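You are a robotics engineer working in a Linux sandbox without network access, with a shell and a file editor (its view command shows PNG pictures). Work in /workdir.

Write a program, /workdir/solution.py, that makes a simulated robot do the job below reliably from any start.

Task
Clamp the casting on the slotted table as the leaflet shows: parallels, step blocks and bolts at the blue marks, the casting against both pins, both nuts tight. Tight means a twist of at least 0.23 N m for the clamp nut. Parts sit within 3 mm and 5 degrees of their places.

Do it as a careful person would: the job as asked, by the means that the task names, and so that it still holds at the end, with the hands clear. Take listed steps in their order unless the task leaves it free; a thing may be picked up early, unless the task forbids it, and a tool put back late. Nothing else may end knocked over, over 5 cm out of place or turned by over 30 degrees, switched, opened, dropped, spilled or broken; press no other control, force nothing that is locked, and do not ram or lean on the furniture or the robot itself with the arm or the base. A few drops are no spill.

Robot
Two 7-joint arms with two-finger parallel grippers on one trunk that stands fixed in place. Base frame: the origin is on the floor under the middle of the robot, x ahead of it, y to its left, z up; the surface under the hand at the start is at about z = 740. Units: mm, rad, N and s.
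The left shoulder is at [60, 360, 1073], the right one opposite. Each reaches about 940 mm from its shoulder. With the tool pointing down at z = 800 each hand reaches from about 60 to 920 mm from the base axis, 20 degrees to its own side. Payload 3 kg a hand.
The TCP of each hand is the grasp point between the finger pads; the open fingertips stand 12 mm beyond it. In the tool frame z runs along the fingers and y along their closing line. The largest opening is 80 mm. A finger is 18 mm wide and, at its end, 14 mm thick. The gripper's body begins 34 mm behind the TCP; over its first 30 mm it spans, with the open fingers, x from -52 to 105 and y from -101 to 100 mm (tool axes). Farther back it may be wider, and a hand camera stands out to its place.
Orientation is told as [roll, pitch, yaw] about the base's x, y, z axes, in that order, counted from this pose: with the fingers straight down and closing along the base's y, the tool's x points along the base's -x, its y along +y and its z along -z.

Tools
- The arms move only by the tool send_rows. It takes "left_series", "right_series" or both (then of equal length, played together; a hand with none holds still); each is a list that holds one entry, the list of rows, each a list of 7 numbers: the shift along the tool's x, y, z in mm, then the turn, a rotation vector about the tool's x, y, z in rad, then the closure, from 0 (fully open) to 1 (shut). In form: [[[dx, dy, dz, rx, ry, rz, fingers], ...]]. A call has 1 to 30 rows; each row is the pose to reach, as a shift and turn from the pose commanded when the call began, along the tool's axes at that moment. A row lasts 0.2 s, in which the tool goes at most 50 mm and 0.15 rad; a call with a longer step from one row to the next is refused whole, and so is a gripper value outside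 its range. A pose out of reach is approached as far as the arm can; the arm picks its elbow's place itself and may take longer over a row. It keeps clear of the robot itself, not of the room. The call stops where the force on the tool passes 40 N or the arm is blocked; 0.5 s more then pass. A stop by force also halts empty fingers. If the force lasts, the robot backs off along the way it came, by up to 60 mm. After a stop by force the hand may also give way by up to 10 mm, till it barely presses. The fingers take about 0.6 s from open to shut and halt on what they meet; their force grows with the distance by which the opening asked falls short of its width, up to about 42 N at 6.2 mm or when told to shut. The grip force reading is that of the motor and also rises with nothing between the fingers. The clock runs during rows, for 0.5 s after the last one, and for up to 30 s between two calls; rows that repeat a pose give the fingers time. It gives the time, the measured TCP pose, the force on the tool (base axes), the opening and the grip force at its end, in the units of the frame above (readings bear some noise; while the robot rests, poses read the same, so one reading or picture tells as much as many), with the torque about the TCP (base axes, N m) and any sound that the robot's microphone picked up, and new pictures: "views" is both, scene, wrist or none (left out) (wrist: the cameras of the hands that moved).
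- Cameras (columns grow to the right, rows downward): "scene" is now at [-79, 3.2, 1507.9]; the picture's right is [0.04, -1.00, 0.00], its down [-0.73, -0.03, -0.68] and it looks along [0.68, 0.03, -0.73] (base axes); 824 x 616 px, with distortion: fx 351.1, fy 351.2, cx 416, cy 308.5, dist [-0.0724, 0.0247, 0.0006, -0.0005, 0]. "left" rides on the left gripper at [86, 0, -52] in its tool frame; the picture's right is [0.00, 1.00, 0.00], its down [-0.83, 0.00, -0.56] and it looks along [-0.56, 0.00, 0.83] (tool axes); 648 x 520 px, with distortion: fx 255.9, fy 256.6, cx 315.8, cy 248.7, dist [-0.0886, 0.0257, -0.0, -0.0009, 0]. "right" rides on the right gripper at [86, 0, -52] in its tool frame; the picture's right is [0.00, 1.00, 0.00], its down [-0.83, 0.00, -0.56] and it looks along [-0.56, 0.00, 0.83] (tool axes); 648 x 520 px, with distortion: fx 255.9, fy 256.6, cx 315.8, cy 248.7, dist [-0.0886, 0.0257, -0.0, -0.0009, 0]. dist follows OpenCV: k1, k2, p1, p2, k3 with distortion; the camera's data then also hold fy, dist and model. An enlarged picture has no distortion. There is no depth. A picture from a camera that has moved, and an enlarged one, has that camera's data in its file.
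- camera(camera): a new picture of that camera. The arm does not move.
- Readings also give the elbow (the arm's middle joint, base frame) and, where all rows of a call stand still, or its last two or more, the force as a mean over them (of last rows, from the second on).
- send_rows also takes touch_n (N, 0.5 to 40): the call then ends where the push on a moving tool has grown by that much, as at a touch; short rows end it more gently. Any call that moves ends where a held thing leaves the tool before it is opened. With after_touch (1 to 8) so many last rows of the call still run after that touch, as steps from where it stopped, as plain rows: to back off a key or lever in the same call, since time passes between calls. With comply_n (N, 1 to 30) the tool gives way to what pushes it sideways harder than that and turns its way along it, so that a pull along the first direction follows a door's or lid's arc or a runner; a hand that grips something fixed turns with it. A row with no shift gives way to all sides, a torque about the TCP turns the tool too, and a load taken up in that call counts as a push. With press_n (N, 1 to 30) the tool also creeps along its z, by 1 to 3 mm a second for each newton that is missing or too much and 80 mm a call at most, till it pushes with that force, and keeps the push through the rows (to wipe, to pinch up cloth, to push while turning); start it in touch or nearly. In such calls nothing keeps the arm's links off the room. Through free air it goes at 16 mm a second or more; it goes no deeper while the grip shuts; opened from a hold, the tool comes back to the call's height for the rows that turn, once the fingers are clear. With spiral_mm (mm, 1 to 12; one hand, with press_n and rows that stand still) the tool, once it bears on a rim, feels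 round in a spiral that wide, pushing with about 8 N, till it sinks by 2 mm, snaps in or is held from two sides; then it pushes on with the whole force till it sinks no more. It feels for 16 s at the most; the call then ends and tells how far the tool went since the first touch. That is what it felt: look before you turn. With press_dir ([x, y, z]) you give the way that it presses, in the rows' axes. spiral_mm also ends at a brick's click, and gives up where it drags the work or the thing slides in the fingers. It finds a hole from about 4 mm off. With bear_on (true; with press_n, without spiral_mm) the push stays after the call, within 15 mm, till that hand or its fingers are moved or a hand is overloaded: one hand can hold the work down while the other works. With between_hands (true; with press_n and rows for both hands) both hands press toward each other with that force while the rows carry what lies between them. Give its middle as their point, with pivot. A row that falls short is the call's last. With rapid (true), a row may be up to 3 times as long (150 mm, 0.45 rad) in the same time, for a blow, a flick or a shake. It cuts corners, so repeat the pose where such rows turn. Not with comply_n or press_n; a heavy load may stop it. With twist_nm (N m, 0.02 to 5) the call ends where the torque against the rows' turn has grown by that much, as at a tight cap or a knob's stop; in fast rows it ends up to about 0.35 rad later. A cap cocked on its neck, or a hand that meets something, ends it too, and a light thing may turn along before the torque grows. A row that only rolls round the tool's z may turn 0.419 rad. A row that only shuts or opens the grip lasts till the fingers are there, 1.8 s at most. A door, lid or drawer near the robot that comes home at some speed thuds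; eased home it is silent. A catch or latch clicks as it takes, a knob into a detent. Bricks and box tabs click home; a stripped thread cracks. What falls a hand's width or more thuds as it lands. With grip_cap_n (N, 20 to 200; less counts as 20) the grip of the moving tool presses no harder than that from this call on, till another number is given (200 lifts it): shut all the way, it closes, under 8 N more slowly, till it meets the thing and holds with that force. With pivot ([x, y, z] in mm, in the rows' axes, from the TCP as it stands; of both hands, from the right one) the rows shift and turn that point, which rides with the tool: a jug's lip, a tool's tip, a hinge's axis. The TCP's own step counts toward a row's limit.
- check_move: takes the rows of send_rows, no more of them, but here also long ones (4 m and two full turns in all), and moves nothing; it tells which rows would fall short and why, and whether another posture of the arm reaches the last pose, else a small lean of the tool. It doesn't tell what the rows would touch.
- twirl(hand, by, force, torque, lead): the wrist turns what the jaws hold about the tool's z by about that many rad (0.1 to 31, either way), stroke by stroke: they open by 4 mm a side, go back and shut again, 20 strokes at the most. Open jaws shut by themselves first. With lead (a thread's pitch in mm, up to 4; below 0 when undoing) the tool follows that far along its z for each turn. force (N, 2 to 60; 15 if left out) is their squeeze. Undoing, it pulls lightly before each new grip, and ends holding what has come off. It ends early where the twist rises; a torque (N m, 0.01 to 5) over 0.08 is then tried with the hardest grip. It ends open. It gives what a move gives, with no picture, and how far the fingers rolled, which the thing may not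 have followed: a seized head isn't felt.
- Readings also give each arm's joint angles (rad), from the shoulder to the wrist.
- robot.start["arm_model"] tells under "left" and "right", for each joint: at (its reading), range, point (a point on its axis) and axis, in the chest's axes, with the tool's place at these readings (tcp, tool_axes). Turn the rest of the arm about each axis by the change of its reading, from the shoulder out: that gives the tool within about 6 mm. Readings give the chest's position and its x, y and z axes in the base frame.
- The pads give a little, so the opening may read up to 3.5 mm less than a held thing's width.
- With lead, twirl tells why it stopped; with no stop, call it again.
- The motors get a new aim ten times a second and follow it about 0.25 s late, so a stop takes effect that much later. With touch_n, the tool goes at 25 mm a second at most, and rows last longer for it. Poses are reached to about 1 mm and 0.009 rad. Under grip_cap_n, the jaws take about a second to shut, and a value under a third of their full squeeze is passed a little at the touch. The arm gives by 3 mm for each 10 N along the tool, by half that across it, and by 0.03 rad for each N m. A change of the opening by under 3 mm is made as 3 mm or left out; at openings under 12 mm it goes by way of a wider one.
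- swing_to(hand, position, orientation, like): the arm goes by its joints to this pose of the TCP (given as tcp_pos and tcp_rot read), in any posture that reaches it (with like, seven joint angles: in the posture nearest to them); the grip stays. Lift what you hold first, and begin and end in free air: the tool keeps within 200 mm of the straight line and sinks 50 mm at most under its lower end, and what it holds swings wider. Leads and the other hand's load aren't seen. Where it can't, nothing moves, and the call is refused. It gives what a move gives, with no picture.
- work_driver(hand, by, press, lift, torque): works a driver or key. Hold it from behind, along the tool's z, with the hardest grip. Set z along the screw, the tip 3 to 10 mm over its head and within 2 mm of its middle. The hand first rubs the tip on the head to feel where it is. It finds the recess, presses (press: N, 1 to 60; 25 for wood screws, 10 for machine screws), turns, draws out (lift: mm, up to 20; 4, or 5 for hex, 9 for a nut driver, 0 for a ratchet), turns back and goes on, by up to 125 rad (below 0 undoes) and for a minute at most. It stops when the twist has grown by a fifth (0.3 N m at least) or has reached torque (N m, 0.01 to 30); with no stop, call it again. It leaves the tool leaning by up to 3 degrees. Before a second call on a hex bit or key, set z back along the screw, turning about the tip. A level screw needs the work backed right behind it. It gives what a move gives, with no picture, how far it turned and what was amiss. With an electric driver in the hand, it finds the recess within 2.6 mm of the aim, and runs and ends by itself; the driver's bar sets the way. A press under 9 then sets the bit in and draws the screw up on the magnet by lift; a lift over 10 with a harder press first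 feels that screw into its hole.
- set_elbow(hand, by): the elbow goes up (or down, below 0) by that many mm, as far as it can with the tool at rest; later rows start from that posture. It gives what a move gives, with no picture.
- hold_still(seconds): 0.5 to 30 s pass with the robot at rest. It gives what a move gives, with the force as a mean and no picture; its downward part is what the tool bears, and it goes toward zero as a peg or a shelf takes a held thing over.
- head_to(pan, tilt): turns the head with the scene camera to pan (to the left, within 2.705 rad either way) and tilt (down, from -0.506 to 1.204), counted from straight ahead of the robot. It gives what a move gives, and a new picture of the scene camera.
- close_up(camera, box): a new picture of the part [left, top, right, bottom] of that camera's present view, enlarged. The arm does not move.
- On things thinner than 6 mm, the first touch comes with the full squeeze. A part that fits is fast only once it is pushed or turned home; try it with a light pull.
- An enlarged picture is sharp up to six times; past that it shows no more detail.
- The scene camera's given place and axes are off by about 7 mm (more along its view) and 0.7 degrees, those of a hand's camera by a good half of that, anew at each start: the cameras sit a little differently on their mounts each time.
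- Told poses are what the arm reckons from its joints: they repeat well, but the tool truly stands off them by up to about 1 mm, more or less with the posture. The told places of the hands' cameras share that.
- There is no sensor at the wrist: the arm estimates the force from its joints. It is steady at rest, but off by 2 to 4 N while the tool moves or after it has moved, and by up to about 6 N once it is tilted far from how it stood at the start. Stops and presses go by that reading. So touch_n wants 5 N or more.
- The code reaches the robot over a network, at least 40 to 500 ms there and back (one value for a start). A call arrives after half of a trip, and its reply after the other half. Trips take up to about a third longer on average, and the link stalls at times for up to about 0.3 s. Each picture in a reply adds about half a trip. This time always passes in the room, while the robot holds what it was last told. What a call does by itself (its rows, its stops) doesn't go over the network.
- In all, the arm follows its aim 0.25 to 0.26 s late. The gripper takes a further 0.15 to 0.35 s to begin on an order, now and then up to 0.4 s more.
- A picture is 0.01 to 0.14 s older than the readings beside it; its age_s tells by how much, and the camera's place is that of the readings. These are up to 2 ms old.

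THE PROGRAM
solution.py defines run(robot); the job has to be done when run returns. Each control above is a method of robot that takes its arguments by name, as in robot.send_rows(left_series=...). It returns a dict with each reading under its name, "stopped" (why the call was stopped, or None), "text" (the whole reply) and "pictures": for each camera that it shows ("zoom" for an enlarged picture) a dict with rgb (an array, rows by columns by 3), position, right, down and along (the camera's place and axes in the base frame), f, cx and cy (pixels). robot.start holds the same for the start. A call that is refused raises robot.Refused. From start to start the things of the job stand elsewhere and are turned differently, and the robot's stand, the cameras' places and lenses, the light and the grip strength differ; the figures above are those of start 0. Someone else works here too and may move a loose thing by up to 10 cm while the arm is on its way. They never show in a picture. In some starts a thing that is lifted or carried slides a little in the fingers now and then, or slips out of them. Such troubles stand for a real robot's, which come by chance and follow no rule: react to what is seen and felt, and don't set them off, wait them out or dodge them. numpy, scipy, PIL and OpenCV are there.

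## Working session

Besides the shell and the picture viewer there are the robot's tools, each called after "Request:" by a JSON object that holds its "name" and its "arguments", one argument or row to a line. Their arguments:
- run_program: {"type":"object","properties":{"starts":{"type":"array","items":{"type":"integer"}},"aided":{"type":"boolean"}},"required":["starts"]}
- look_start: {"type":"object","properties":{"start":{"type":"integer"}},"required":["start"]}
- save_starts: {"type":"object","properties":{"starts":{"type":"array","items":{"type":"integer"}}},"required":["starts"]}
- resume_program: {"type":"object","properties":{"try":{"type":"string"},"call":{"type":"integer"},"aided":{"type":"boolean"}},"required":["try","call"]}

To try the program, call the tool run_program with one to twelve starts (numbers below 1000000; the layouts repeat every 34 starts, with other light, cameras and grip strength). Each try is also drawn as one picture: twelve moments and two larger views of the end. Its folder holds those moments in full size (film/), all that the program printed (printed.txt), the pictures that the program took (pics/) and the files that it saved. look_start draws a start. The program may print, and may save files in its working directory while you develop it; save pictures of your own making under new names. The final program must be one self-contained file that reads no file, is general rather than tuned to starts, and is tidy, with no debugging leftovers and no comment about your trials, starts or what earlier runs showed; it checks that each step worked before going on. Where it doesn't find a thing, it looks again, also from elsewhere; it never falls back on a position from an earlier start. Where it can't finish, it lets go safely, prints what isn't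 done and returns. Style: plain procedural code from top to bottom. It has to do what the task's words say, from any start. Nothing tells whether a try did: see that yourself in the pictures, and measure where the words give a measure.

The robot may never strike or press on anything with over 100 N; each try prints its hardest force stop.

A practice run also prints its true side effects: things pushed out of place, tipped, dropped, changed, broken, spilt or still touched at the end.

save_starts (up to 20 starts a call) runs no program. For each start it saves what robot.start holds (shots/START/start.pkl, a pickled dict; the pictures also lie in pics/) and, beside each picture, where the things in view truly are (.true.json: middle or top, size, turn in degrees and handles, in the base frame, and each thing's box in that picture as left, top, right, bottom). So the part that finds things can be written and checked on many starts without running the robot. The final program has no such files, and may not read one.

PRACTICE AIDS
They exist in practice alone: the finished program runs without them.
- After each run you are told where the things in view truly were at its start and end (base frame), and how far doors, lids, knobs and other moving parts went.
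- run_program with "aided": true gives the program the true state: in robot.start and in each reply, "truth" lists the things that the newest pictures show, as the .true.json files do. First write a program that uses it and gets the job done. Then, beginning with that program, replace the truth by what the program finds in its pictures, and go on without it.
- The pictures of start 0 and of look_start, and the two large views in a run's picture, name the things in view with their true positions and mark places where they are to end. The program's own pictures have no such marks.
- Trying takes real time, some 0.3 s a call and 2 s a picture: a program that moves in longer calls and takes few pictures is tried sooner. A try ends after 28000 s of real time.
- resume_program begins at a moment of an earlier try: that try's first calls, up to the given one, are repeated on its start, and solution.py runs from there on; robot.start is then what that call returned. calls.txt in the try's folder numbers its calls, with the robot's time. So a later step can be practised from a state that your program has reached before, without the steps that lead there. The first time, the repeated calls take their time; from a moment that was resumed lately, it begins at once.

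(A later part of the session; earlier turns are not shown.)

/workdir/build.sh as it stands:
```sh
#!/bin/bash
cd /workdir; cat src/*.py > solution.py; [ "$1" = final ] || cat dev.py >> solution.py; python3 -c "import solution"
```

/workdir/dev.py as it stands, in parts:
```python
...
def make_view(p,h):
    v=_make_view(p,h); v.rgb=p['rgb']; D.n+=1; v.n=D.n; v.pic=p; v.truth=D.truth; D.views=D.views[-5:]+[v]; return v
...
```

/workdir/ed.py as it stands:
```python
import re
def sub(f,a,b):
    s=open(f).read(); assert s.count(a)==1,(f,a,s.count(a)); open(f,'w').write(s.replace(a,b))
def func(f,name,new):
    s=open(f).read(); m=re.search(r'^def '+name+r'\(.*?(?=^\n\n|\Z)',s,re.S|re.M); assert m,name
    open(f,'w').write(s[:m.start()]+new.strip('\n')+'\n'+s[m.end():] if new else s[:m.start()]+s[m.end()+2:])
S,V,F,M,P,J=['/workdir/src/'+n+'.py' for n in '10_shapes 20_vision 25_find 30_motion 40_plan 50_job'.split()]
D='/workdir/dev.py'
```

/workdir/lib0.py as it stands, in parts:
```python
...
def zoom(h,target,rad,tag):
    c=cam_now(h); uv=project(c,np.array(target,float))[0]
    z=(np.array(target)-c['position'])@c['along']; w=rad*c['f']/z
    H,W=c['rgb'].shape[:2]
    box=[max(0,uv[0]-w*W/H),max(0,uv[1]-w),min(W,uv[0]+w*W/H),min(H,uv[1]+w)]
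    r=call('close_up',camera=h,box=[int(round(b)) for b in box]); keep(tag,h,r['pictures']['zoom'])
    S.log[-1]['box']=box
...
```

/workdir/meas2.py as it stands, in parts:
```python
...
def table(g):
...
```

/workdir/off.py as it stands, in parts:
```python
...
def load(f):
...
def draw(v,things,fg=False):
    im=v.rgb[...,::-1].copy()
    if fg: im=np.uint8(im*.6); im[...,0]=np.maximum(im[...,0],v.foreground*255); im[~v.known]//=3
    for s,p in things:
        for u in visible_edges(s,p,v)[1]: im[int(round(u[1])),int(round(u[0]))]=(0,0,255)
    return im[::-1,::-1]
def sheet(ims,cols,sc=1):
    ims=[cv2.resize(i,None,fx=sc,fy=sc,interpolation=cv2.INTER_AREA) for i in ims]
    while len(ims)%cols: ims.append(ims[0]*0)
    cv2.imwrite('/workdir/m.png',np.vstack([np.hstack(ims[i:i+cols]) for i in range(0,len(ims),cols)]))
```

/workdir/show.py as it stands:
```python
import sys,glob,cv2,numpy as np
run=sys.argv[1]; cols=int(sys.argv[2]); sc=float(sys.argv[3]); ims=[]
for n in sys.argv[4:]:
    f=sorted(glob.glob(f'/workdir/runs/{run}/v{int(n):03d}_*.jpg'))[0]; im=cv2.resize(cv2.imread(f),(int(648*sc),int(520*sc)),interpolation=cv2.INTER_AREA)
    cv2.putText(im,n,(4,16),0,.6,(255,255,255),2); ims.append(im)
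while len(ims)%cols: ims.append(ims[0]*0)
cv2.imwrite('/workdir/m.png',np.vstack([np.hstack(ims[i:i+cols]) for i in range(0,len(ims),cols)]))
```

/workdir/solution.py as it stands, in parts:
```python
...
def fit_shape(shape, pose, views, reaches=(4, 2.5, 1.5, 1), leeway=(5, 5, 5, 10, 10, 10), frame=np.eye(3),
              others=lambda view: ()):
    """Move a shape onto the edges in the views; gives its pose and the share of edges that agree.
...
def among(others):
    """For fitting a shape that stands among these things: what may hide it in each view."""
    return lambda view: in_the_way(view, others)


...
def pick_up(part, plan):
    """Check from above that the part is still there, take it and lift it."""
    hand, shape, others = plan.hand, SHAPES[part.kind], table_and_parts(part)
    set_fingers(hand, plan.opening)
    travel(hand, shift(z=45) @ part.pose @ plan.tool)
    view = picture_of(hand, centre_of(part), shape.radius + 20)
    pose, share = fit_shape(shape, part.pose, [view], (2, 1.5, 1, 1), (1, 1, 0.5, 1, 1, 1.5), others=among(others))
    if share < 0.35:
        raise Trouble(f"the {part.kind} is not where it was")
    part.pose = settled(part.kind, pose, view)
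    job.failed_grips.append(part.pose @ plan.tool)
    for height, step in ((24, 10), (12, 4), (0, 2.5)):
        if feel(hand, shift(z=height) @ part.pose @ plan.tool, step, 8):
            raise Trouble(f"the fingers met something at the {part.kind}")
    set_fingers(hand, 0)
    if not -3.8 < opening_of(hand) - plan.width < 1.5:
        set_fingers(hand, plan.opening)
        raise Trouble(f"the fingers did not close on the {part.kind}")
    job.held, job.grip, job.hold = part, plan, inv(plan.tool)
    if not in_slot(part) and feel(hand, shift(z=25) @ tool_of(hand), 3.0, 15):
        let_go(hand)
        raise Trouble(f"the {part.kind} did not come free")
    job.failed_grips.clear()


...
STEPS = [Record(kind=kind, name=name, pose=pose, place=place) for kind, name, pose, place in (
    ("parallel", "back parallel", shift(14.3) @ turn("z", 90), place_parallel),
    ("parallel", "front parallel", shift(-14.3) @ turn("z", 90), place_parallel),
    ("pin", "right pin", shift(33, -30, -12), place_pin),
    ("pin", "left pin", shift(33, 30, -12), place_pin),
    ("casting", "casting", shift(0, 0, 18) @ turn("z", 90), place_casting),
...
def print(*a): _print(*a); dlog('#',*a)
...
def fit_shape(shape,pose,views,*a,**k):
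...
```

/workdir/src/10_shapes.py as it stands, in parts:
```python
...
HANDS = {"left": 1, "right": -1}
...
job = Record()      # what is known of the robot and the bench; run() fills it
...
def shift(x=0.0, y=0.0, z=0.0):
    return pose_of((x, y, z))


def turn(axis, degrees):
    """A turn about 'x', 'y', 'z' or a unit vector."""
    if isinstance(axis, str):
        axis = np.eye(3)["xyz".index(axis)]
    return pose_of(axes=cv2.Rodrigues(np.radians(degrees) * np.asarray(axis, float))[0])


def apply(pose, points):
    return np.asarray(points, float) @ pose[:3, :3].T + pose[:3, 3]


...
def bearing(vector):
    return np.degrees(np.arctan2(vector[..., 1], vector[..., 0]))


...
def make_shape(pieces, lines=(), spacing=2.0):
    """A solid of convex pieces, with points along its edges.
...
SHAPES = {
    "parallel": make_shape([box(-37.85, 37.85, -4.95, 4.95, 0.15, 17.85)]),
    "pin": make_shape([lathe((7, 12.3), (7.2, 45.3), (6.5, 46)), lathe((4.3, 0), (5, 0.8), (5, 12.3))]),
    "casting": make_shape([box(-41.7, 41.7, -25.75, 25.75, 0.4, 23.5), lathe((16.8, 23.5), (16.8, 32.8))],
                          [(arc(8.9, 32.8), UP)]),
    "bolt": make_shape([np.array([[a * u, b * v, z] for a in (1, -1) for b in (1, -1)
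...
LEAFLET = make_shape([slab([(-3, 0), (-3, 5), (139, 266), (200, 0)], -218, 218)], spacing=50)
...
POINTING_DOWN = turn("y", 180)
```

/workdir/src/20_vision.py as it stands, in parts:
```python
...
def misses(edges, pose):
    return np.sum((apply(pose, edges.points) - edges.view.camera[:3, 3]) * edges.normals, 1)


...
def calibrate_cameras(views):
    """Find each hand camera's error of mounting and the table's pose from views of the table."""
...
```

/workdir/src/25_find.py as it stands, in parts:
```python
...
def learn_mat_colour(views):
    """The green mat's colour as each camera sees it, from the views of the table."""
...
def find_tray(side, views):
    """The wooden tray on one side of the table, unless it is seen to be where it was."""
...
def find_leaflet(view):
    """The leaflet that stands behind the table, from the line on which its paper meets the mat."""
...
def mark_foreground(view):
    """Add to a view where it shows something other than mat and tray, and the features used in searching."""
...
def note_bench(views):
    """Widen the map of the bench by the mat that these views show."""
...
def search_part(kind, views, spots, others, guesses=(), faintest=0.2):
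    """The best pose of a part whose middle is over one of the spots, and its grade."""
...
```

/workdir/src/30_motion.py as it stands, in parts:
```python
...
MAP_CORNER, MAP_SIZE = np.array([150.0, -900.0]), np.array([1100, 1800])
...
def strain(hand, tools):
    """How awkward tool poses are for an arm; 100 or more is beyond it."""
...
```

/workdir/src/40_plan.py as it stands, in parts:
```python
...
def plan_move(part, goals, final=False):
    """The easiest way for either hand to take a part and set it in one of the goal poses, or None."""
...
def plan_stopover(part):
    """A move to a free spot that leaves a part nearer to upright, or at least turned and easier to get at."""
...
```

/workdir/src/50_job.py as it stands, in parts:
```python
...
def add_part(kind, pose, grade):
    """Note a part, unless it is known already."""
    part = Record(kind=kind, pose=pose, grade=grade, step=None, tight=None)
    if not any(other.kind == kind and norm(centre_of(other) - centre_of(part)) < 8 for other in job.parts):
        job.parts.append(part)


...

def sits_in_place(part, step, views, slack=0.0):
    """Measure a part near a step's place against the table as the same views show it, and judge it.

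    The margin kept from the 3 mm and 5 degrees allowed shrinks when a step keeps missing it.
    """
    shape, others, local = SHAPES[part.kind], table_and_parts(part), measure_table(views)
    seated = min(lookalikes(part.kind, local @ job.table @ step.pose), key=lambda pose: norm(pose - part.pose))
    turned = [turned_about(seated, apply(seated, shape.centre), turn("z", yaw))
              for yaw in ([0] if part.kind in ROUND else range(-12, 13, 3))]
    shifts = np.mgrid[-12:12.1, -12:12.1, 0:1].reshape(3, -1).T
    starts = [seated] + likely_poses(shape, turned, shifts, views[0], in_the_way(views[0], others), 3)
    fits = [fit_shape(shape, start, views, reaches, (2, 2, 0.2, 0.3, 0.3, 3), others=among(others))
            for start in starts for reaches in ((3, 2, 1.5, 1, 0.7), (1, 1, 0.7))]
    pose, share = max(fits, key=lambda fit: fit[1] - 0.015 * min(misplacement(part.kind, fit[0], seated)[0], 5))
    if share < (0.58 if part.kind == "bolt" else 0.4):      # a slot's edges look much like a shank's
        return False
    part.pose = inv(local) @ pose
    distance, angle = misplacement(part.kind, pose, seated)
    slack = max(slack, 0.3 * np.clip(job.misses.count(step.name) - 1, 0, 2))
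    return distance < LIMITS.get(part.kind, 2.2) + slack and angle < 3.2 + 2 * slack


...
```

```bash
cd /workdir && python3 - <<'E'
from ed import *
sub(J,'''    slack = max(slack, 0.3 * np.clip(job.misses.count(step.name) - 1, 0, 2))
''','''    patience = 0.3 * np.clip(job.misses.count(step.name) - 1, 0, 2)
    if part.kind == "casting" and gap_at_pins(part) > 0.6 + patience:
        return False
    slack = max(slack, patience)
''')
sub(J,'''def sits_in_place(''','''def gap_at_pins(casting):
    """The wider of the gaps between the casting and the two pins."""
    return -apply(inv(job.table) @ casting.pose, [(30, 0, 12), (-30, 0, 12)])[:, 0].min()


def sits_in_place(''')
E
grep -B5 -A8 "Mishap: the parallel" runs/027_start75/dev.txt | grep -v measure_table | cut -c1-170; grep -B8 -A14 "Mishap: the strap does" runs/027_start107/dev.txt | grep -v measure_table | cut -c1-170
```

```text
[42 83s] stock v13 17.0s washer0.86 strap0.82 block0.81 pin0.78 casting0.78 bolt0.64 nut0.59 
[42 83s] ==== STEP back parallel
[50 94s] stock v15 0.7s parallel0.70 parallel0.89 strap0.81 | parallel err [ 1.3 -0.1 -0. ] tilt 0.0/0 dyaw -0.1
[51 96s] plan parallel 2.4s right cost 5.2 w 10 open 22 at [-0.  0. 15.] lean 0/0
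[54 99s]   pick_up v17 parallel 0.10 err [ -9.5 -62.6   0.1] tilt 0.2/0 dyaw 0.1
[54 99s] # Mishap: the parallel is not where it was.
[55 100s] == survey [ 679.4 -449.2  740. ]
[61 108s] stock v18 1.9s parallel0.91 washer0.80 strap0.87 pin0.74 bolt0.72 nut0.62 parallel0.88 
[61 108s] == inspect
[67 114s] stock v20 0.2s parallel0.91 
[67 127s]   on table block 13s None
[67 127s] ==== STEP back parallel
[75 141s] stock v22 0.9s parallel0.65 | parallel err [ 2.7  0.2 -0. ] tilt 0.0/0 dyaw -0.8
[76 143s] plan parallel 2.0s right cost 5.4 w 10 open 22 at [-0.  0. 15.] lean 0/0
[79 146s]   pick_up v24 parallel 0.35 err [ 1.6  0.5 -0. ] tilt 0.4/0 dyaw 0.2
[79 146s] # Mishap: the parallel is not where it was.
[80 147s] == survey [ 793.2 -415.1  740. ]
[86 155s] stock v25 2.4s parallel0.89 washer0.80 strap0.79 parallel0.90 block0.61 
[86 155s] == inspect
[92 162s] stock v27 1.0s washer0.50 block0.83 
[92 166s]   on table washer 4s ('0.57', 'err [ 83.3 173.8   9.1] tilt 79.2/0 dyaw 24.4')
[98 174s] stock v29 0.4s  | washer err [ 71.8 158.2  10.2] tilt 10.4/0 dyaw 3.8
[98 174s] ==== STEP back parallel
[106 182s] stock v31 0.5s parallel0.89 | parallel err [ 1.4 -0.3 -0. ] tilt 0.0/0 dyaw -1.1
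[422 715s] ==== STEP right strap
[430 724s] stock v82 1.0s washer0.73 strap0.85 | strap err [-0.3  0.5  0.5] tilt 0.0/0 dyaw 0.1
[431 726s] plan strap 2.1s right cost 4.5 w 26 open 38 at [-5.1  0.   9.4] lean 0/0
[434 729s]   pick_up v84 strap 0.86 err [-0.1  0.7  0.8] tilt 0.1/0 dyaw 0.1
[442 741s]   hold v85 1.4s 0.87 moved [-0.5  0.   0.1] [-0.1  0.2  0.4] err [-0.7  0.7  0.5] tilt 0.0/0 dyaw -1.0
[442 742s]   over_bolt v85 bolt 0.72 err [-1.1  0.1 -0.6] tilt 0.3/0 dyaw -0.3
[447 760s]   lower 4.7
[447 760s] # Mishap: the strap does not go down over the bolt.
[453 775s]   lower 168.1
[455 777s] == survey [608.4  11.8 740. ]
[461 784s] stock v86 0.8s washer0.81 strap0.87 nut0.77 washer0.78 nut0.76 
[461 784s] == inspect
[467 791s]   sits v88 right step block True 0.86 [ 0.2 -0.6 -0. ] 0.7 true [ 0.3 -1.6  0. ] 0 tilt 0
[467 792s]   sits v88 right bolt True 0.75 [-0.6 -0.3  0. ] 0.1 true [-0.4 -1.   0.5] 0 tilt 0
[467 792s]   sits v88 left step block True 0.85 [ 0.4  0.  -0.1] 0.1 true [-0.3 -0.6  0. ] 0 tilt 0
[467 793s]   sits v88 casting True 0.86 [ 0.8  1.6 -0. ] 0.5 true [ 0.8  1.2 -0.6] 0 tilt 0
[467 793s]   sits v88 left strap True 0.82 [-0.1  0.8 -0. ] 0.6 true [ 0.   0.1 -0.5] 0 tilt 0
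```

```bash
cd /workdir && python3 show.py 027_start75 2 0.9 22 23 24 31; grep -E "stock v(11|13|15|22|31)|leaflet" runs/027_start75/dev.txt | cut -c1-200; grep -E "measure_table" runs/027_start75/dev.txt | head -5 | cut -c1-200
```

```text
[28 36s] leaflet (array([216., -10., -32.]), np.float64(3.0000000000000004), np.float64(18.89433900966342))
[34 54s] stock v11 13.2s parallel0.90 parallel0.81 washer0.80 strap0.75 pin0.74 bolt0.70 nut0.62 block0.59 
[42 83s] stock v13 17.0s washer0.86 strap0.82 block0.81 pin0.78 casting0.78 bolt0.64 nut0.59 
[50 94s] stock v15 0.7s parallel0.70 parallel0.89 strap0.81 | parallel err [ 1.3 -0.1 -0. ] tilt 0.0/0 dyaw -0.1
[75 141s] stock v22 0.9s parallel0.65 | parallel err [ 2.7  0.2 -0. ] tilt 0.0/0 dyaw -0.8
[106 182s] stock v31 0.5s parallel0.89 | parallel err [ 1.4 -0.3 -0. ] tilt 0.0/0 dyaw -1.1
[570 888s] stock v112 0.6s washer0.72 | washer err [ 1.2 -0.   0.6] tilt 0.0/0 dyaw 10.7
[599 920s] stock v117 0.6s washer0.74 nut0.77 | washer err [ 0.2 -0.7  0.6] tilt 0.0/0 dyaw -39.4
[892 1623s] stock v134 0.2s  
[118 199s]   measure_table v34 table 0.91 err [-0.1  0.1 -1. ] tilt 0.4/0 dyaw -0.0
[127 210s]   measure_table v35 table 0.89 err [-0.2  0.1 -0.6] tilt 0.3/0 dyaw -0.1
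[147 238s]   measure_table v39 table 0.84 err [ 1.1 -0.1 -0.2] tilt 0.2/0 dyaw -0.1
[156 247s]   measure_table v40 table 0.82 err [1.2 0.1 0. ] tilt 0.3/0 dyaw -0.1
[176 273s]   measure_table v44 table 0.85 err [ 1.4  0.2 -0.4] tilt 0.2/0 dyaw 0.0
```

View /workdir/m.png

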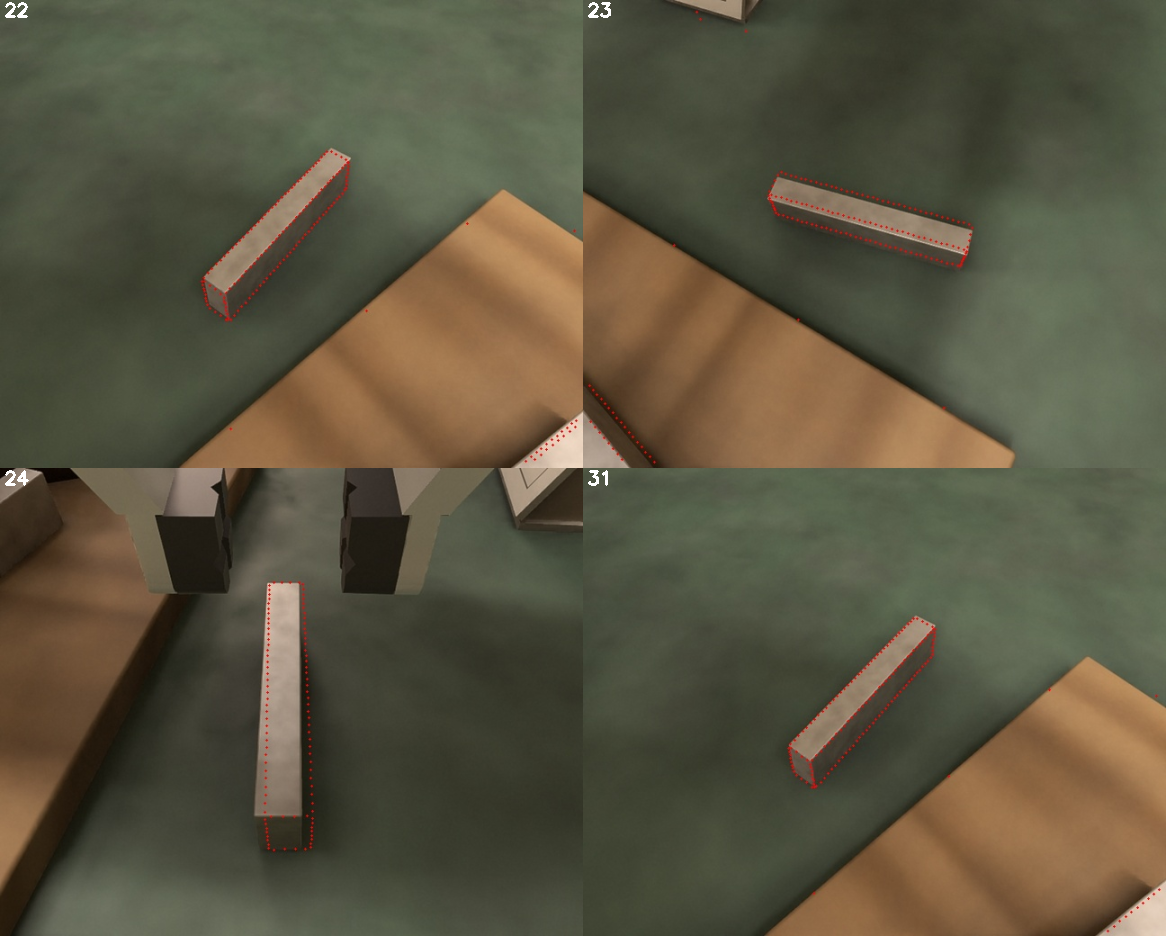

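```bash
cd /workdir && python3 - <<'E'
from ed import *
sub(J,'''    pose, share = fit_shape(shape, part.pose, [view], (2, 1.5, 1, 1), (1, 1, 0.5, 1, 1, 1.5), others=among(others))
''','''    fits = [fit_shape(shape, part.pose, [view], reaches, (1, 1, 0.5, 1, 1, 1.5), others=among(others))
            for reaches in ((2, 1.5, 1, 1), (3.5, 2.5, 1.5, 1))]
    pose, share = max(fits, key=lambda fit: fit[1])
''')
E
rm -f faults.txt back probe gaps; cp -r src src_bak27
cat > t31.py <<'E'
from off import *
for f in sorted(glob.glob('runs/02[67]_*/d*_sits.pkl')):
    d=pickle.load(open(f,'rb'))
    if d['step']!='casting': continue
    d,V=load(f); p=job.parts[d['part']]; s=next(t for t in STEPS if t.name=='casting')
    print(f[5:],sits_in_place(p,s,V,0.7*(len(V)>1)),round(gap_at_pins(p),2))
E
python3 t31.py; ./build.sh final; wc solution.py; awk 'length>120' solution.py | wc -l; grep -nE "open\(|pickle|imwrite|truth|dlog|DEV|print\(" solution.py; grep -n "#" solution.py | grep -v -- "-----" | cut -c1-170
```

```text
026_start107/d045_sits.pkl True -0.88
026_start107/d073_sits.pkl True -0.7
026_start107/d086_sits.pkl True -0.49
026_start107/d096_sits.pkl True -0.55
026_start107/d112_sits.pkl True -0.82
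026_start107/d120_sits.pkl True -0.64
026_start107/d128_sits.pkl True -0.76
026_start107/d136_sits.pkl True -0.88
026_start51/d039_sits.pkl True -1.08
026_start52/d039_sits.pkl True -1.28
026_start53/d046_sits.pkl True -0.89
026_start69/d039_sits.pkl True -0.94
026_start70/d039_sits.pkl True -1.5
026_start70/d093_sits.pkl True -0.67
027_start107/d046_sits.pkl True -1.19
027_start107/d074_sits.pkl True -0.93
027_start71/d039_sits.pkl True -1.19
027_start72/d043_sits.pkl True -1.04
027_start73/d039_sits.pkl True -1.12
027_start74/d039_sits.pkl True -1.48
027_start75/d055_sits.pkl True -0.93
 1972 12267 95813 solution.py
0
1629:            print(f"The {part.step.name} seems to be out of its place.")
1937:            print(f"Mishap: {trouble}.")
1963:        print(f"Giving up: {trouble}.")
1968:        print(f"The hand is not clear: {trouble}.")
1972:    print("Not done: " + "; ".join(undone) + "." if undone else "The casting is clamped.")
22:PITCH = 1.5         # of the bolts' thread
23:BOLT_PLAY = 1.7     # how far a nut may draw its bolt up before it is tight, with some to spare
24:TWIST = 0.26        # N m; a nut has to stand 0.23
26:job = Record()      # what is known of the robot and the bench; run() fills it
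146:# The slotted table: origin in the middle of its top, x along the slots toward the pin holes.
156:# The parts stand upright on their origins.
178:WAISTS = {"casting": 12, "strap": 6.5, "nut": 9.5}      # turned over about this height, these look much the same
180:              "washer": 300, "pin": 140}        # the least area of bench that each covers
182:# A tray has its origin in the middle of its top; on it are holders for bolt, pin, washer and strap.
190:# The leaflet leans back from its origin, the middle of its lower edge.
193:# The hand, in the tool's frame. A finger's origin is on its pad.
695:    # Of two poses that fit, the one that accounts for more edges is the likelier.
756:    if kind == "bolt":      # it may lie in a slot, with its head sticking out
1075:# Where the pads may squeeze a part: the axis along which they close, and the box between them.
1076:# A box without length stands for a cylinder, which may be taken from any side.
1084:    "bolt": [(1, (0, 0, -4.9, 4.9, 70, 86)), (1, (0, 0, -4.3, 4.3, 8, 38)),     # pads catch at the thread's end
1089:# The turns about its middle that leave a part looking the same.
1100:# The sides that may be up when a part is put down on the way, by how many quarter turns they leave.
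1111:# From how steep a tilt a part settles by itself onto the side that it is put down on.
1577:    if share < (0.58 if part.kind == "bolt" else 0.4):      # a slot's edges look much like a shank's
1839:# The leaflet's steps: a kind of part, its place on the table, and how it gets there.
1854:    ("nut", "right nut", shift(0, -60, 60), place_nut),     # first: its twist draws the casting toward the pins
1858:LIMITS = {"bolt": 1.3, "washer": 2.7, "nut": 2.7}       # the bolt sets the place of strap, washer and nut
```

Request:
{"name": "run_program", "arguments": {
  "starts": [20,21,22,23]
}}

```text
start 20: the program ran to its end; ended at 3423 s after 2087 calls; force stops 0; side effects: none; picture: runs/028_start20/film.png
truly, at the start (base frame, mm): slotted table middle [777.0, -14.0, 756.0], turned -115.0 degrees; aluminium casting middle [850.0, 433.0, 764.0], turned 71.0 degrees; stop pin middle [545.0, 386.0, 763.0], turned 105.0 degrees; tee bolt middle [663.0, 297.0, 796.0], turned -83.0 degrees; steel parallel middle [914.0, -403.0, 749.0], turned 163.0 degrees; step block middle [850.0, 205.0, 773.0], turned -65.0 degrees; strap clamp middle [765.0, 330.0, 766.0], turned -83.0 degrees; clamp washer middle [757.0, 228.0, 762.0], turned -83.0 degrees; stop pin middle [670.0, -374.0, 775.0], turned 175.0 degrees; tee bolt middle [607.0, -326.0, 796.0], turned -99.0 degrees; steel parallel middle [784.0, -336.0, 761.0], turned 42.0 degrees; step block middle [811.0, -264.0, 773.0], turned 110.0 degrees; strap clamp middle [708.0, -363.0, 766.0], turned -99.0 degrees; clamp washer middle [704.0, -261.0, 762.0], turned -99.0 degrees; clamp nut middle [617.0, 245.0, 754.0], turned -128.0 degrees; clamp nut middle [615.0, -224.0, 760.0], turned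 34.0 degrees
truly, at the end (base frame, mm): slotted table middle [777.0, -14.0, 756.0], turned -115.0 degrees; aluminium casting middle [777.0, -15.0, 806.0], turned 65.0 degrees; stop pin middle [820.0, -2.0, 783.0], turned 65.0 degrees; tee bolt middle [802.0, 40.0, 797.0], turned -115.0 degrees; steel parallel middle [789.0, -19.0, 781.0], turned -116.0 degrees; step block middle [723.0, -99.0, 793.0], turned -115.0 degrees; strap clamp middle [805.0, 47.0, 820.0], turned 65.0 degrees; clamp washer middle [802.0, 40.0, 829.0], turned -82.0 degrees; stop pin middle [795.0, -56.0, 783.0], turned -160.0 degrees; tee bolt middle [751.0, -68.0, 798.0], turned -121.0 degrees; steel parallel middle [763.0, -8.0, 781.0], turned 64.0 degrees; step block middle [808.0, 80.0, 793.0], turned -115.0 degrees; strap clamp middle [747.0, -77.0, 820.0], turned -116.0 degrees; clamp washer middle [751.0, -68.0, 829.0], turned -69.0 degrees; clamp nut middle [610.0, 0.0, 748.0], turned -161.0 degrees; clamp nut middle [751.0, -68.0, 840.0], turned 178.0 degrees
Giving up: too many mishaps.
Not done: the left nut is not in its place.

start 21: the program ran to its end; ended at 1676 s after 870 calls; force stops 0; side effects: none; picture: runs/028_start21/film.png
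truly, at the start (base frame, mm): slotted table middle [711.0, 140.0, 756.0], turned -84.0 degrees; aluminium casting middle [803.0, 530.0, 763.0], turned -16.0 degrees; stop pin middle [679.0, 497.0, 775.0], turned 72.0 degrees; tee bolt middle [604.0, 442.0, 796.0], turned -97.0 degrees; steel parallel middle [794.0, -195.0, 761.0], turned 91.0 degrees; step block middle [771.0, 306.0, 773.0], turned -64.0 degrees; strap clamp middle [711.0, 450.0, 766.0], turned -97.0 degrees; clamp washer middle [679.0, 353.0, 762.0], turned -97.0 degrees; stop pin middle [494.0, -206.0, 763.0], turned -1.0 degrees; tee bolt middle [577.0, -182.0, 796.0], turned -81.0 degrees; steel parallel middle [744.0, -176.0, 761.0], turned -81.0 degrees; step block middle [740.0, -62.0, 773.0], turned 44.0 degrees; strap clamp middle [684.0, -185.0, 766.0], turned -81.0 degrees; clamp washer middle [649.0, -90.0, 762.0], turned -81.0 degrees; clamp nut middle [555.0, 356.0, 760.0], turned -156.0 degrees; clamp nut middle [588.0, -65.0, 760.0], turned 180.0 degrees
truly, at the end (base frame, mm): slotted table middle [711.0, 140.0, 756.0], turned -84.0 degrees; aluminium casting middle [711.0, 141.0, 806.0], turned -84.0 degrees; stop pin middle [740.0, 174.0, 783.0], turned 68.0 degrees; tee bolt middle [704.0, 200.0, 798.0], turned -89.0 degrees; steel parallel middle [725.0, 142.0, 781.0], turned 95.0 degrees; step block middle [688.0, 239.0, 793.0], turned -85.0 degrees; strap clamp middle [703.0, 208.0, 820.0], turned 95.0 degrees; clamp washer middle [704.0, 199.0, 829.0], turned -90.0 degrees; stop pin middle [747.0, 114.0, 783.0], turned 50.0 degrees; tee bolt middle [717.0, 81.0, 798.0], turned -89.0 degrees; steel parallel middle [696.0, 139.0, 781.0], turned -84.0 degrees; step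 block middle [709.0, 40.0, 793.0], turned -84.0 degrees; strap clamp middle [718.0, 72.0, 820.0], turned -85.0 degrees; clamp washer middle [717.0, 81.0, 829.0], turned -51.0 degrees; clamp nut middle [704.0, 200.0, 840.0], turned -40.0 degrees; clamp nut middle [717.0, 81.0, 840.0], turned -22.0 degrees
Mishap: the parallel is not where it was.
Mishap: the parallel slipped out.
Mishap: no way to get hold of the parallel.
Mishap: the casting slipped out.
The casting is clamped.

start 22: the program ran to its end; ended at 927 s after 489 calls; force stops 0; side effects: none; picture: runs/028_start22/film.png
truly, at the start (base frame, mm): slotted table middle [643.0, -70.0, 756.0], turned -88.0 degrees; aluminium casting middle [666.0, 297.0, 768.0], turned 130.0 degrees; stop pin middle [498.0, 357.0, 763.0], turned 166.0 degrees; tee bolt middle [479.0, 234.0, 796.0], turned -86.0 degrees; steel parallel middle [783.0, -447.0, 745.0], turned -68.0 degrees; step block middle [679.0, 183.0, 773.0], turned 52.0 degrees; strap clamp middle [583.0, 260.0, 766.0], turned -86.0 degrees; clamp washer middle [569.0, 159.0, 762.0], turned -86.0 degrees; stop pin middle [391.0, -422.0, 763.0], turned -132.0 degrees; tee bolt middle [520.0, -432.0, 796.0], turned -81.0 degrees; steel parallel middle [686.0, -426.0, 761.0], turned -81.0 degrees; step block middle [701.0, -252.0, 761.0], turned 100.0 degrees; strap clamp middle [627.0, -436.0, 766.0], turned -81.0 degrees; clamp washer middle [592.0, -340.0, 762.0], turned -81.0 degrees; clamp nut middle [521.0, 133.0, 760.0], turned 166.0 degrees; clamp nut middle [509.0, -212.0, 748.0], turned -106.0 degrees
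truly, at the end (base frame, mm): slotted table middle [643.0, -70.0, 756.0], turned -88.0 degrees; aluminium casting middle [644.0, -69.0, 806.0], turned 92.0 degrees; stop pin middle [678.0, -99.0, 783.0], turned 159.0 degrees; tee bolt middle [640.0, -10.0, 797.0], turned -88.0 degrees; steel parallel middle [629.0, -72.0, 781.0], turned -88.0 degrees; step block middle [635.0, -169.0, 793.0], turned -88.0 degrees; strap clamp middle [582.0, 260.0, 766.0], turned -86.0 degrees; clamp washer middle [569.0, 159.0, 762.0], turned -86.0 degrees; stop pin middle [676.0, -39.0, 783.0], turned -110.0 degrees; tee bolt middle [645.0, -130.0, 797.0], turned -89.0 degrees; steel parallel middle [657.0, -69.0, 781.0], turned -88.0 degrees; step block middle [859.0, -237.0, 764.0], turned -175.0 degrees; strap clamp middle [627.0, -436.0, 766.0], turned -81.0 degrees; clamp washer middle [592.0, -340.0, 762.0], turned -81.0 degrees; clamp nut middle [521.0, 133.0, 760.0], turned 166.0 degrees; clamp nut middle [509.0, -212.0, 748.0], turned -106.0 degrees
Mishap: the parallel slipped out.
Mishap: the block is not where it was.
Mishap: the block slipped out.
Mishap: no way to get hold of the block.
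Mishap: no way to get hold of the block.
Mishap: no way to get hold of the block.
Giving up: too many mishaps.
Not done: the left step block is not in its place; the left strap is not in its place; the right strap is not in its place; the right washer is not in its place; the left washer is not in its place; the right nut is not in its place; the left nut is not in its place.

start 23: the program ran to its end; ended at 1297 s after 707 calls; force stops 0; side effects: none; picture: runs/028_start23/film.png
truly, at the start (base frame, mm): slotted table middle [692.0, 25.0, 756.0], turned -110.0 degrees; aluminium casting middle [816.0, 426.0, 768.0], turned 11.0 degrees; stop pin middle [524.0, 361.0, 763.0], turned -13.0 degrees; tee bolt middle [605.0, 335.0, 796.0], turned -79.0 degrees; steel parallel middle [813.0, -399.0, 745.0], turned -110.0 degrees; step block middle [809.0, 344.0, 773.0], turned -16.0 degrees; strap clamp middle [705.0, 374.0, 766.0], turned -79.0 degrees; clamp washer middle [704.0, 272.0, 762.0], turned -79.0 degrees; stop pin middle [556.0, -406.0, 763.0], turned -151.0 degrees; tee bolt middle [553.0, -308.0, 796.0], turned -97.0 degrees; steel parallel middle [738.0, -358.0, 761.0], turned 80.0 degrees; step block middle [740.0, -179.0, 769.0], turned -41.0 degrees; strap clamp middle [655.0, -341.0, 766.0], turned -97.0 degrees; clamp washer middle [647.0, -239.0, 762.0], turned -97.0 degrees; clamp nut middle [514.0, 272.0, 748.0], turned -117.0 degrees; clamp nut middle [597.0, -232.0, 760.0], turned -164.0 degrees
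truly, at the end (base frame, mm): slotted table middle [691.0, 25.0, 756.0], turned -110.0 degrees; aluminium casting middle [692.0, 25.0, 806.0], turned -110.0 degrees; stop pin middle [733.0, 42.0, 783.0], turned -43.0 degrees; tee bolt middle [712.0, 82.0, 798.0], turned -116.0 degrees; steel parallel middle [678.0, 31.0, 781.0], turned 70.0 degrees; step block middle [715.0, 123.0, 793.0], turned -111.0 degrees; strap clamp middle [715.0, 89.0, 820.0], turned 70.0 degrees; clamp washer middle [711.0, 81.0, 829.0], turned -87.0 degrees; stop pin middle [712.0, -14.0, 783.0], turned -101.0 degrees; tee bolt middle [671.0, -31.0, 798.0], turned -115.0 degrees; steel parallel middle [705.0, 21.0, 781.0], turned 70.0 degrees; step block middle [646.0, -64.0, 793.0], turned -110.0 degrees; strap clamp middle [668.0, -40.0, 820.0], turned -111.0 degrees; clamp washer middle [672.0, -30.0, 829.0], turned -121.0 degrees; clamp nut middle [712.0, 82.0, 840.0], turned -1.0 degrees; clamp nut middle [671.0, -31.0, 840.0], turned -11.0 degrees
The casting is clamped.
```

View /workdir/runs/028_start22/film.png

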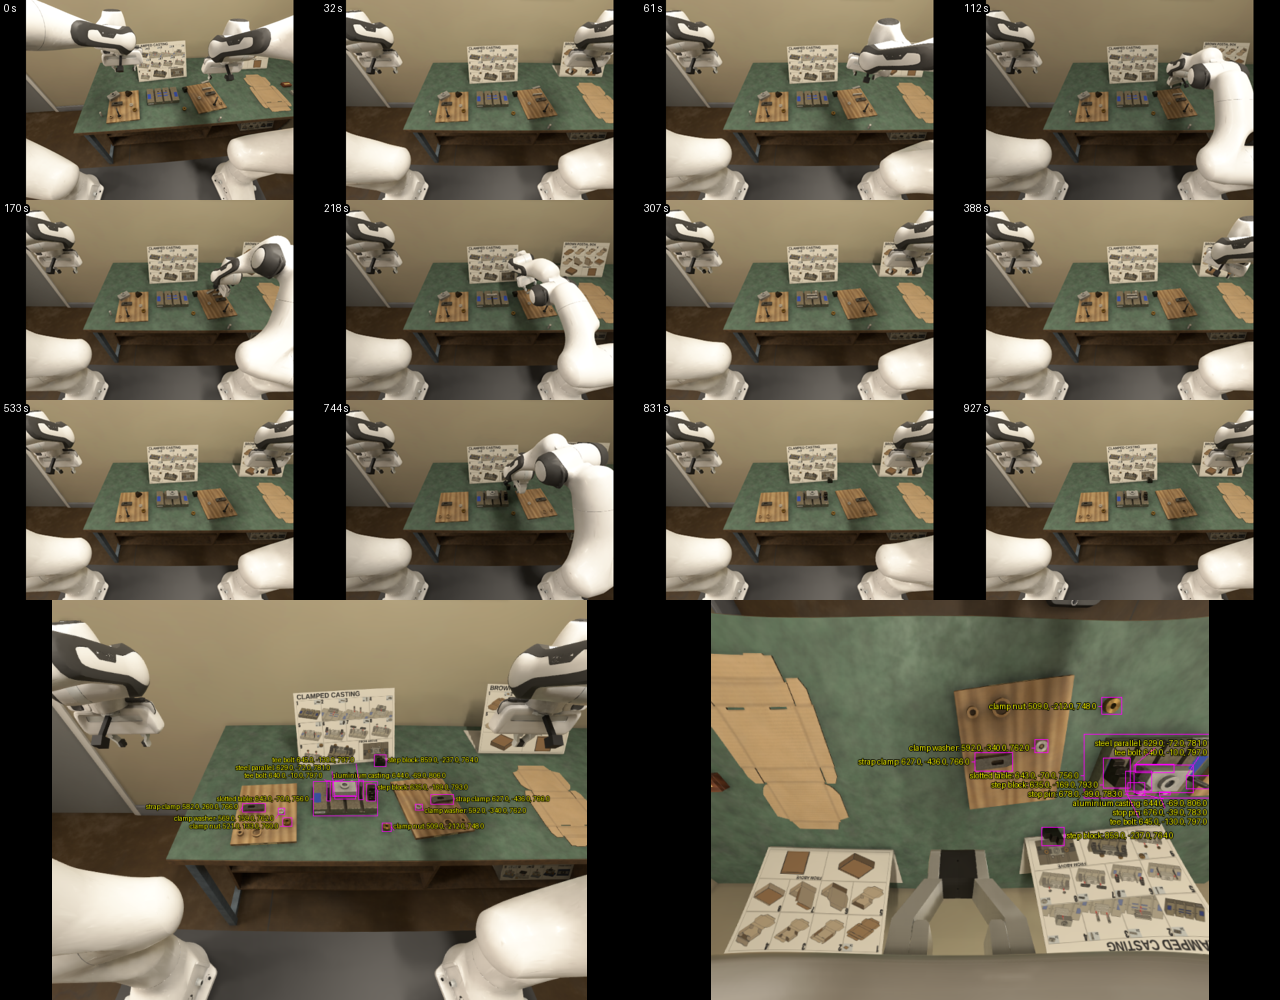

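```bash
cd /workdir && ls runs/028_start22/pics | tail -12; ls runs/028_start22/pics | wc -l; grep -n "" runs/028_start20/calls.txt | sed -n 640,680p | cut -c1-150; python3 - <<'E'
from off import *
job.shoulders={'left':np.array([60,360,1073.]),'right':np.array([60,-360,1073.])}
for p in ([802,40,850],[751,-68,850]):
  for h in HANDS:
    T=np.array([shift(*p)@turn('z',y)@POINTING_DOWN for y in range(0,360,30)])
    back=job.shoulders[h]-(np.array(p)+[0,0,207]); print(p,h,np.hypot(norm(back[:2])-88,back[2]),strain(h,T))
E
```

```text
519_zoom.json
519_zoom.png
522_zoom.json
522_zoom.png
525_zoom.json
525_zoom.png
528_zoom.json
528_zoom.png
533_zoom.json
533_zoom.png
536_zoom.json
536_zoom.png
216
640:640 1137.3 s send_rows
641:641 1138.1 s send_rows
642:642 1138.8 s send_rows
643:643 1140.0 s send_rows
644:644 1143.4 s send_rows
645:645 1144.5 s send_rows
646:646 1146.7 s send_rows
647:647 1147.5 s send_rows
648:648 1148.2 s send_rows
649:649 1149.4 s send_rows
650:650 1152.8 s send_rows
651:651 1154.0 s send_rows
652:652 1156.1 s send_rows
653:653 1156.9 s send_rows
654:654 1157.7 s send_rows
655:655 1158.8 s send_rows
656:656 1162.4 s send_rows
657:657 1163.6 s send_rows
658:658 1165.9 s send_rows
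659:659 1166.7 s send_rows
660:660 1167.4 s send_rows
661:661 1168.6 s send_rows
662:662 1172.0 s send_rows
663:663 1172.9 s send_rows
664:664 1175.1 s send_rows
665:665 1175.9 s send_rows
666:666 1176.6 s send_rows
667:667 1177.8 s send_rows
668:668 1181.2 s send_rows
669:669 1182.3 s send_rows
670:670 1184.5 s send_rows
671:671 1185.3 s send_rows
672:672 1186.0 s send_rows
673:673 1187.2 s send_rows
674:674 1190.6 s send_rows
675:675 1191.8 s send_rows
676:676 1193.9 s send_rows
677:677 1194.7 s send_rows
678:678 1195.5 s send_rows
679:679 1196.6 s send_rows
680:680 1200.0 s send_rows
[802, 40, 850] left 720.2396193822648 [106.26 106.59 108.83 212.26 212.59 111.74 107.74 107.41 107.07 106.74 106.41 106.07]
[802, 40, 850] right 755.1191120198861 [106.31 106.02 106.35 106.69 107.02 107.35 107.69 111.08 212.65 212.31 109.6  106.65]
[751, -68, 850] left 724.9895923897543 [106.35 106.69 110.13 212.35 212.69 110.58 107.65 107.31 106.98 106.65 106.31 106.02]
[751, -68, 850] right 662.3565931300484 [  0.53   0.35   0.68   1.02   1.35   1.68   2.02   6.06 106.86 106.53   3.04   0.86]
```

```bash
cd /workdir && ls runs/028_start22/pics | grep png | tr '\n' ' ' | sed 's/_zoom.png//g'; grep -v "send_rows$\|close_up\|check_move" runs/028_start22/calls.txt | tail -32 | cut -c1-200; cat > pm.py <<'E'
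import sys,glob,cv2,numpy as np
run=sys.argv[1]; cols=int(sys.argv[2]); sc=float(sys.argv[3]); ims=[]
for n in sys.argv[4:]:
    f=sorted(glob.glob(f'/workdir/runs/{run}/pics/{int(n):03d}_*.png'))[0]; im=cv2.resize(cv2.imread(f)[::-1,::-1],(int(648*sc),int(520*sc)),interpolation=cv2.INTER_AREA)
    cv2.putText(im,n,(4,16),0,.6,(255,255,255),2); ims.append(im)
while len(ims)%cols: ims.append(ims[0]*0)
cv2.imwrite('/workdir/m.png',np.vstack([np.hstack(ims[i:i+cols]) for i in range(0,len(ims),cols)]))
E
python3 pm.py 028_start22 6 0.36 $(ls runs/028_start22/pics | grep png | tail -36 | head -24 | cut -c1-3)
```

```text
000_left.png 000_right.png 000_scene.png 006_scene.png 010 013 018 025 028 032 036 039 043 049 053 059 063 068 081 084 088 091 097 101 105 114 124 130 133 137 146 156 161 165 169 177 188 194 197 203 206 209 212 216 219 222 225 231 234 239 242 246 249 254 258 261 264 268 276 286 291 295 299 306 319 325 328 332 339 358 363 366 370 378 396 401 404 408 417 426 431 434 439 443 446 449 452 457 460 465 475 478 481 484 490 493 497 500 503 506 511 515 519 522 525 528 533 536 2 5.3 s swing_to
4 9.5 s swing_to
5 10.8 s head_to
16 33.6 s swing_to
36 77.1 s swing_to
44 94.3 s swing_to
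75 152.3 s swing_to
103 202.1 s swing_to
131 252.0 s swing_to
160 308.6 s swing_to
168 322.1 s swing_to
194 369.4 s swing_to
202 381.0 s swing_to
216 403.9 s swing_to
250 472.8 s swing_to
281 533.0 s swing_to
317 601.0 s swing_to
353 667.3 s swing_to
382 725.8 s swing_to
407 773.0 s swing_to
438 832.3 s swing_to
459 869.2 s swing_to
480 906.8 s swing_to
489 926.7 s swing_to
```

View /workdir/m.png

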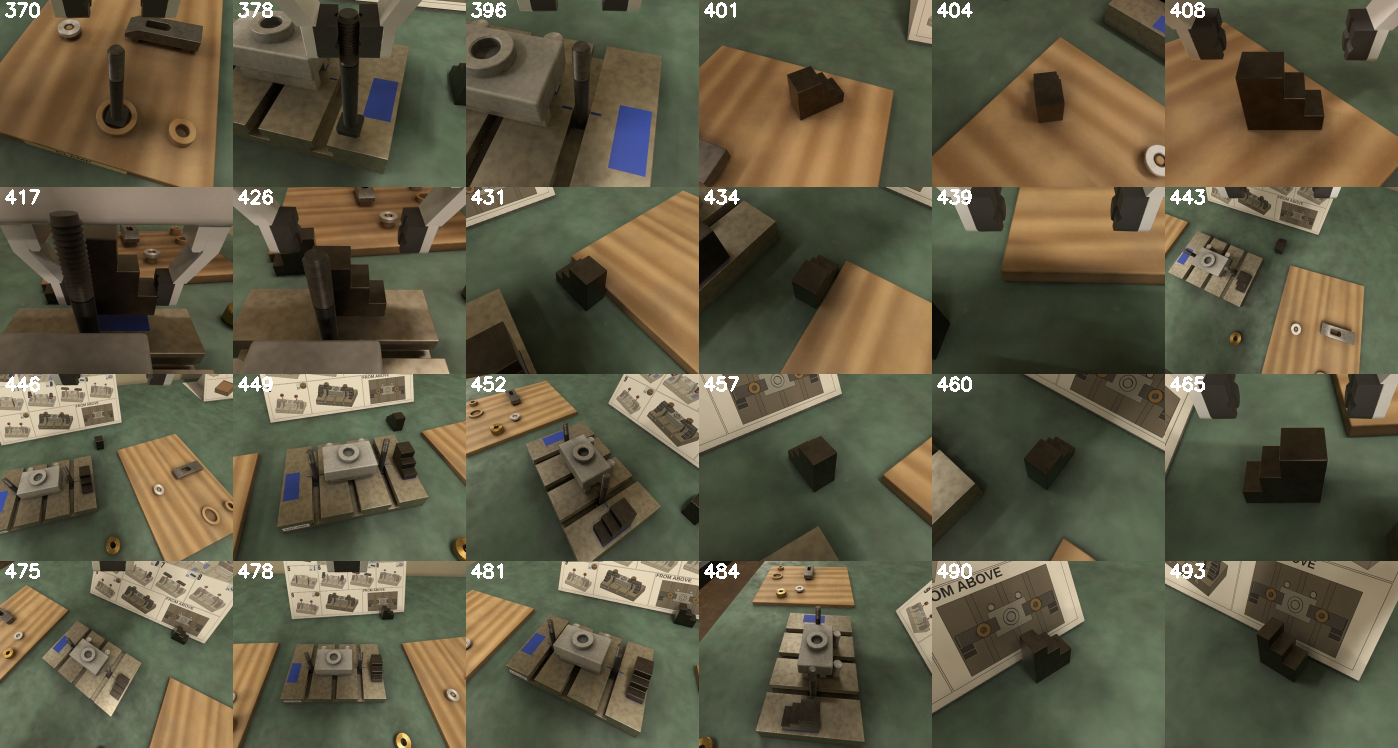

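```bash
cd /workdir && cat > re.py.tmp <<'E'
from off import *
import json
def pic(run,n):
    f=sorted(glob.glob(f'/workdir/runs/{run}/pics/{n}*.json'))[0]; j=json.load(open(f)); j['rgb']=cv2.imread(f[:-5]+'.png')[...,::-1].copy(); return j
def view(run,n,hand,opening=80):
    p=pic(run,f'{n:03d}_zoom'); v=make_view(p,hand); v.rgb=p['rgb']; v.tool=v.told@inv(job.mounts[hand]); v.opening=opening; return v
def rebuild(run):
    job.table = job.leaflet = job.held = None; job.working='right'
    job.bench = np.zeros(MAP_SIZE, np.uint8)
    job.parts, job.decoys, job.failed_grips, job.misses = [], [], [], []
    job.trays, job.mount_error, job.mat_colour, job.wood_colour = {}, {}, {}, {}
    s=pickle.load(open(glob.glob('/workdir/runs/027_start71/d0*_stock.pkl')[0],'rb'))['state']; job.mounts=s['mounts']; job.shoulders=s['shoulders']
    N=sorted(int(os.path.basename(f).split('_')[0]) for f in glob.glob(f'/workdir/runs/{run}/pics/*zoom.png'))
    V=[view(run,n,h) for n,h in zip(N,['left']*3+['right']*3)]
    assert calibrate_cameras(V); learn_mat_colour(V)
    L=view(run,N[6],'right'); find_leaflet(L)
    for h,ns in (('right',N[7:9]),('left',N[9:11])):
        V=[view(run,n,h) for n in ns]; note_bench(V); find_tray(h,V)
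        for v in V: mark_foreground(v)
    return L
E
mv re.py.tmp replay.py; cat > t32.py <<'E'
from replay import *
import off
run='028_start22'; L=rebuild(run); print(job.table[:3,3],job.leaflet[:3,3],bearing(job.leaflet[:3,0]))
V=[view(run,n,'right',48) for n in (490,493)]
for v in V: mark_foreground(v)
spots=np.array([859,-237])+np.mgrid[-15:15.1:2.5, -15:15.1:2.5].reshape(2, -1).T
p,g=search_part('block',V,spots,[]); print(g,apply(p,SHAPES['block'].centre),p[:3,:3],apply(inv(job.leaflet),apply(p,SHAPES['block'].centre)))
add_part('block',p,g)
off.within_reach=lambda h,s:True
r=plan_move(job.parts[0],[job.table@shift(-12,99)],True); print(r)
try: print(plan_stopover(job.parts[0]))
except Trouble as t: print(t)
LF=make_shape(LEAFLET.pieces,spacing=4)
sheet([draw(v,[(LF,job.leaflet),(SHAPES['block'],p)]) for v in V+[L,view(run,478,'right',0)]],2)
E
python3 t32.py
```

```text
[642.27 -70.52 771.68] [852.27 -96.52 740.  ] 5.0
0.8698590840829665 [ 857.74 -237.69  763.92] [[ 0.    1.    0.08]
 [ 0.    0.08 -1.  ]
 [-1.    0.    0.  ]] [  -6.85 -141.12   23.92]
None
no way to get hold of the block
```

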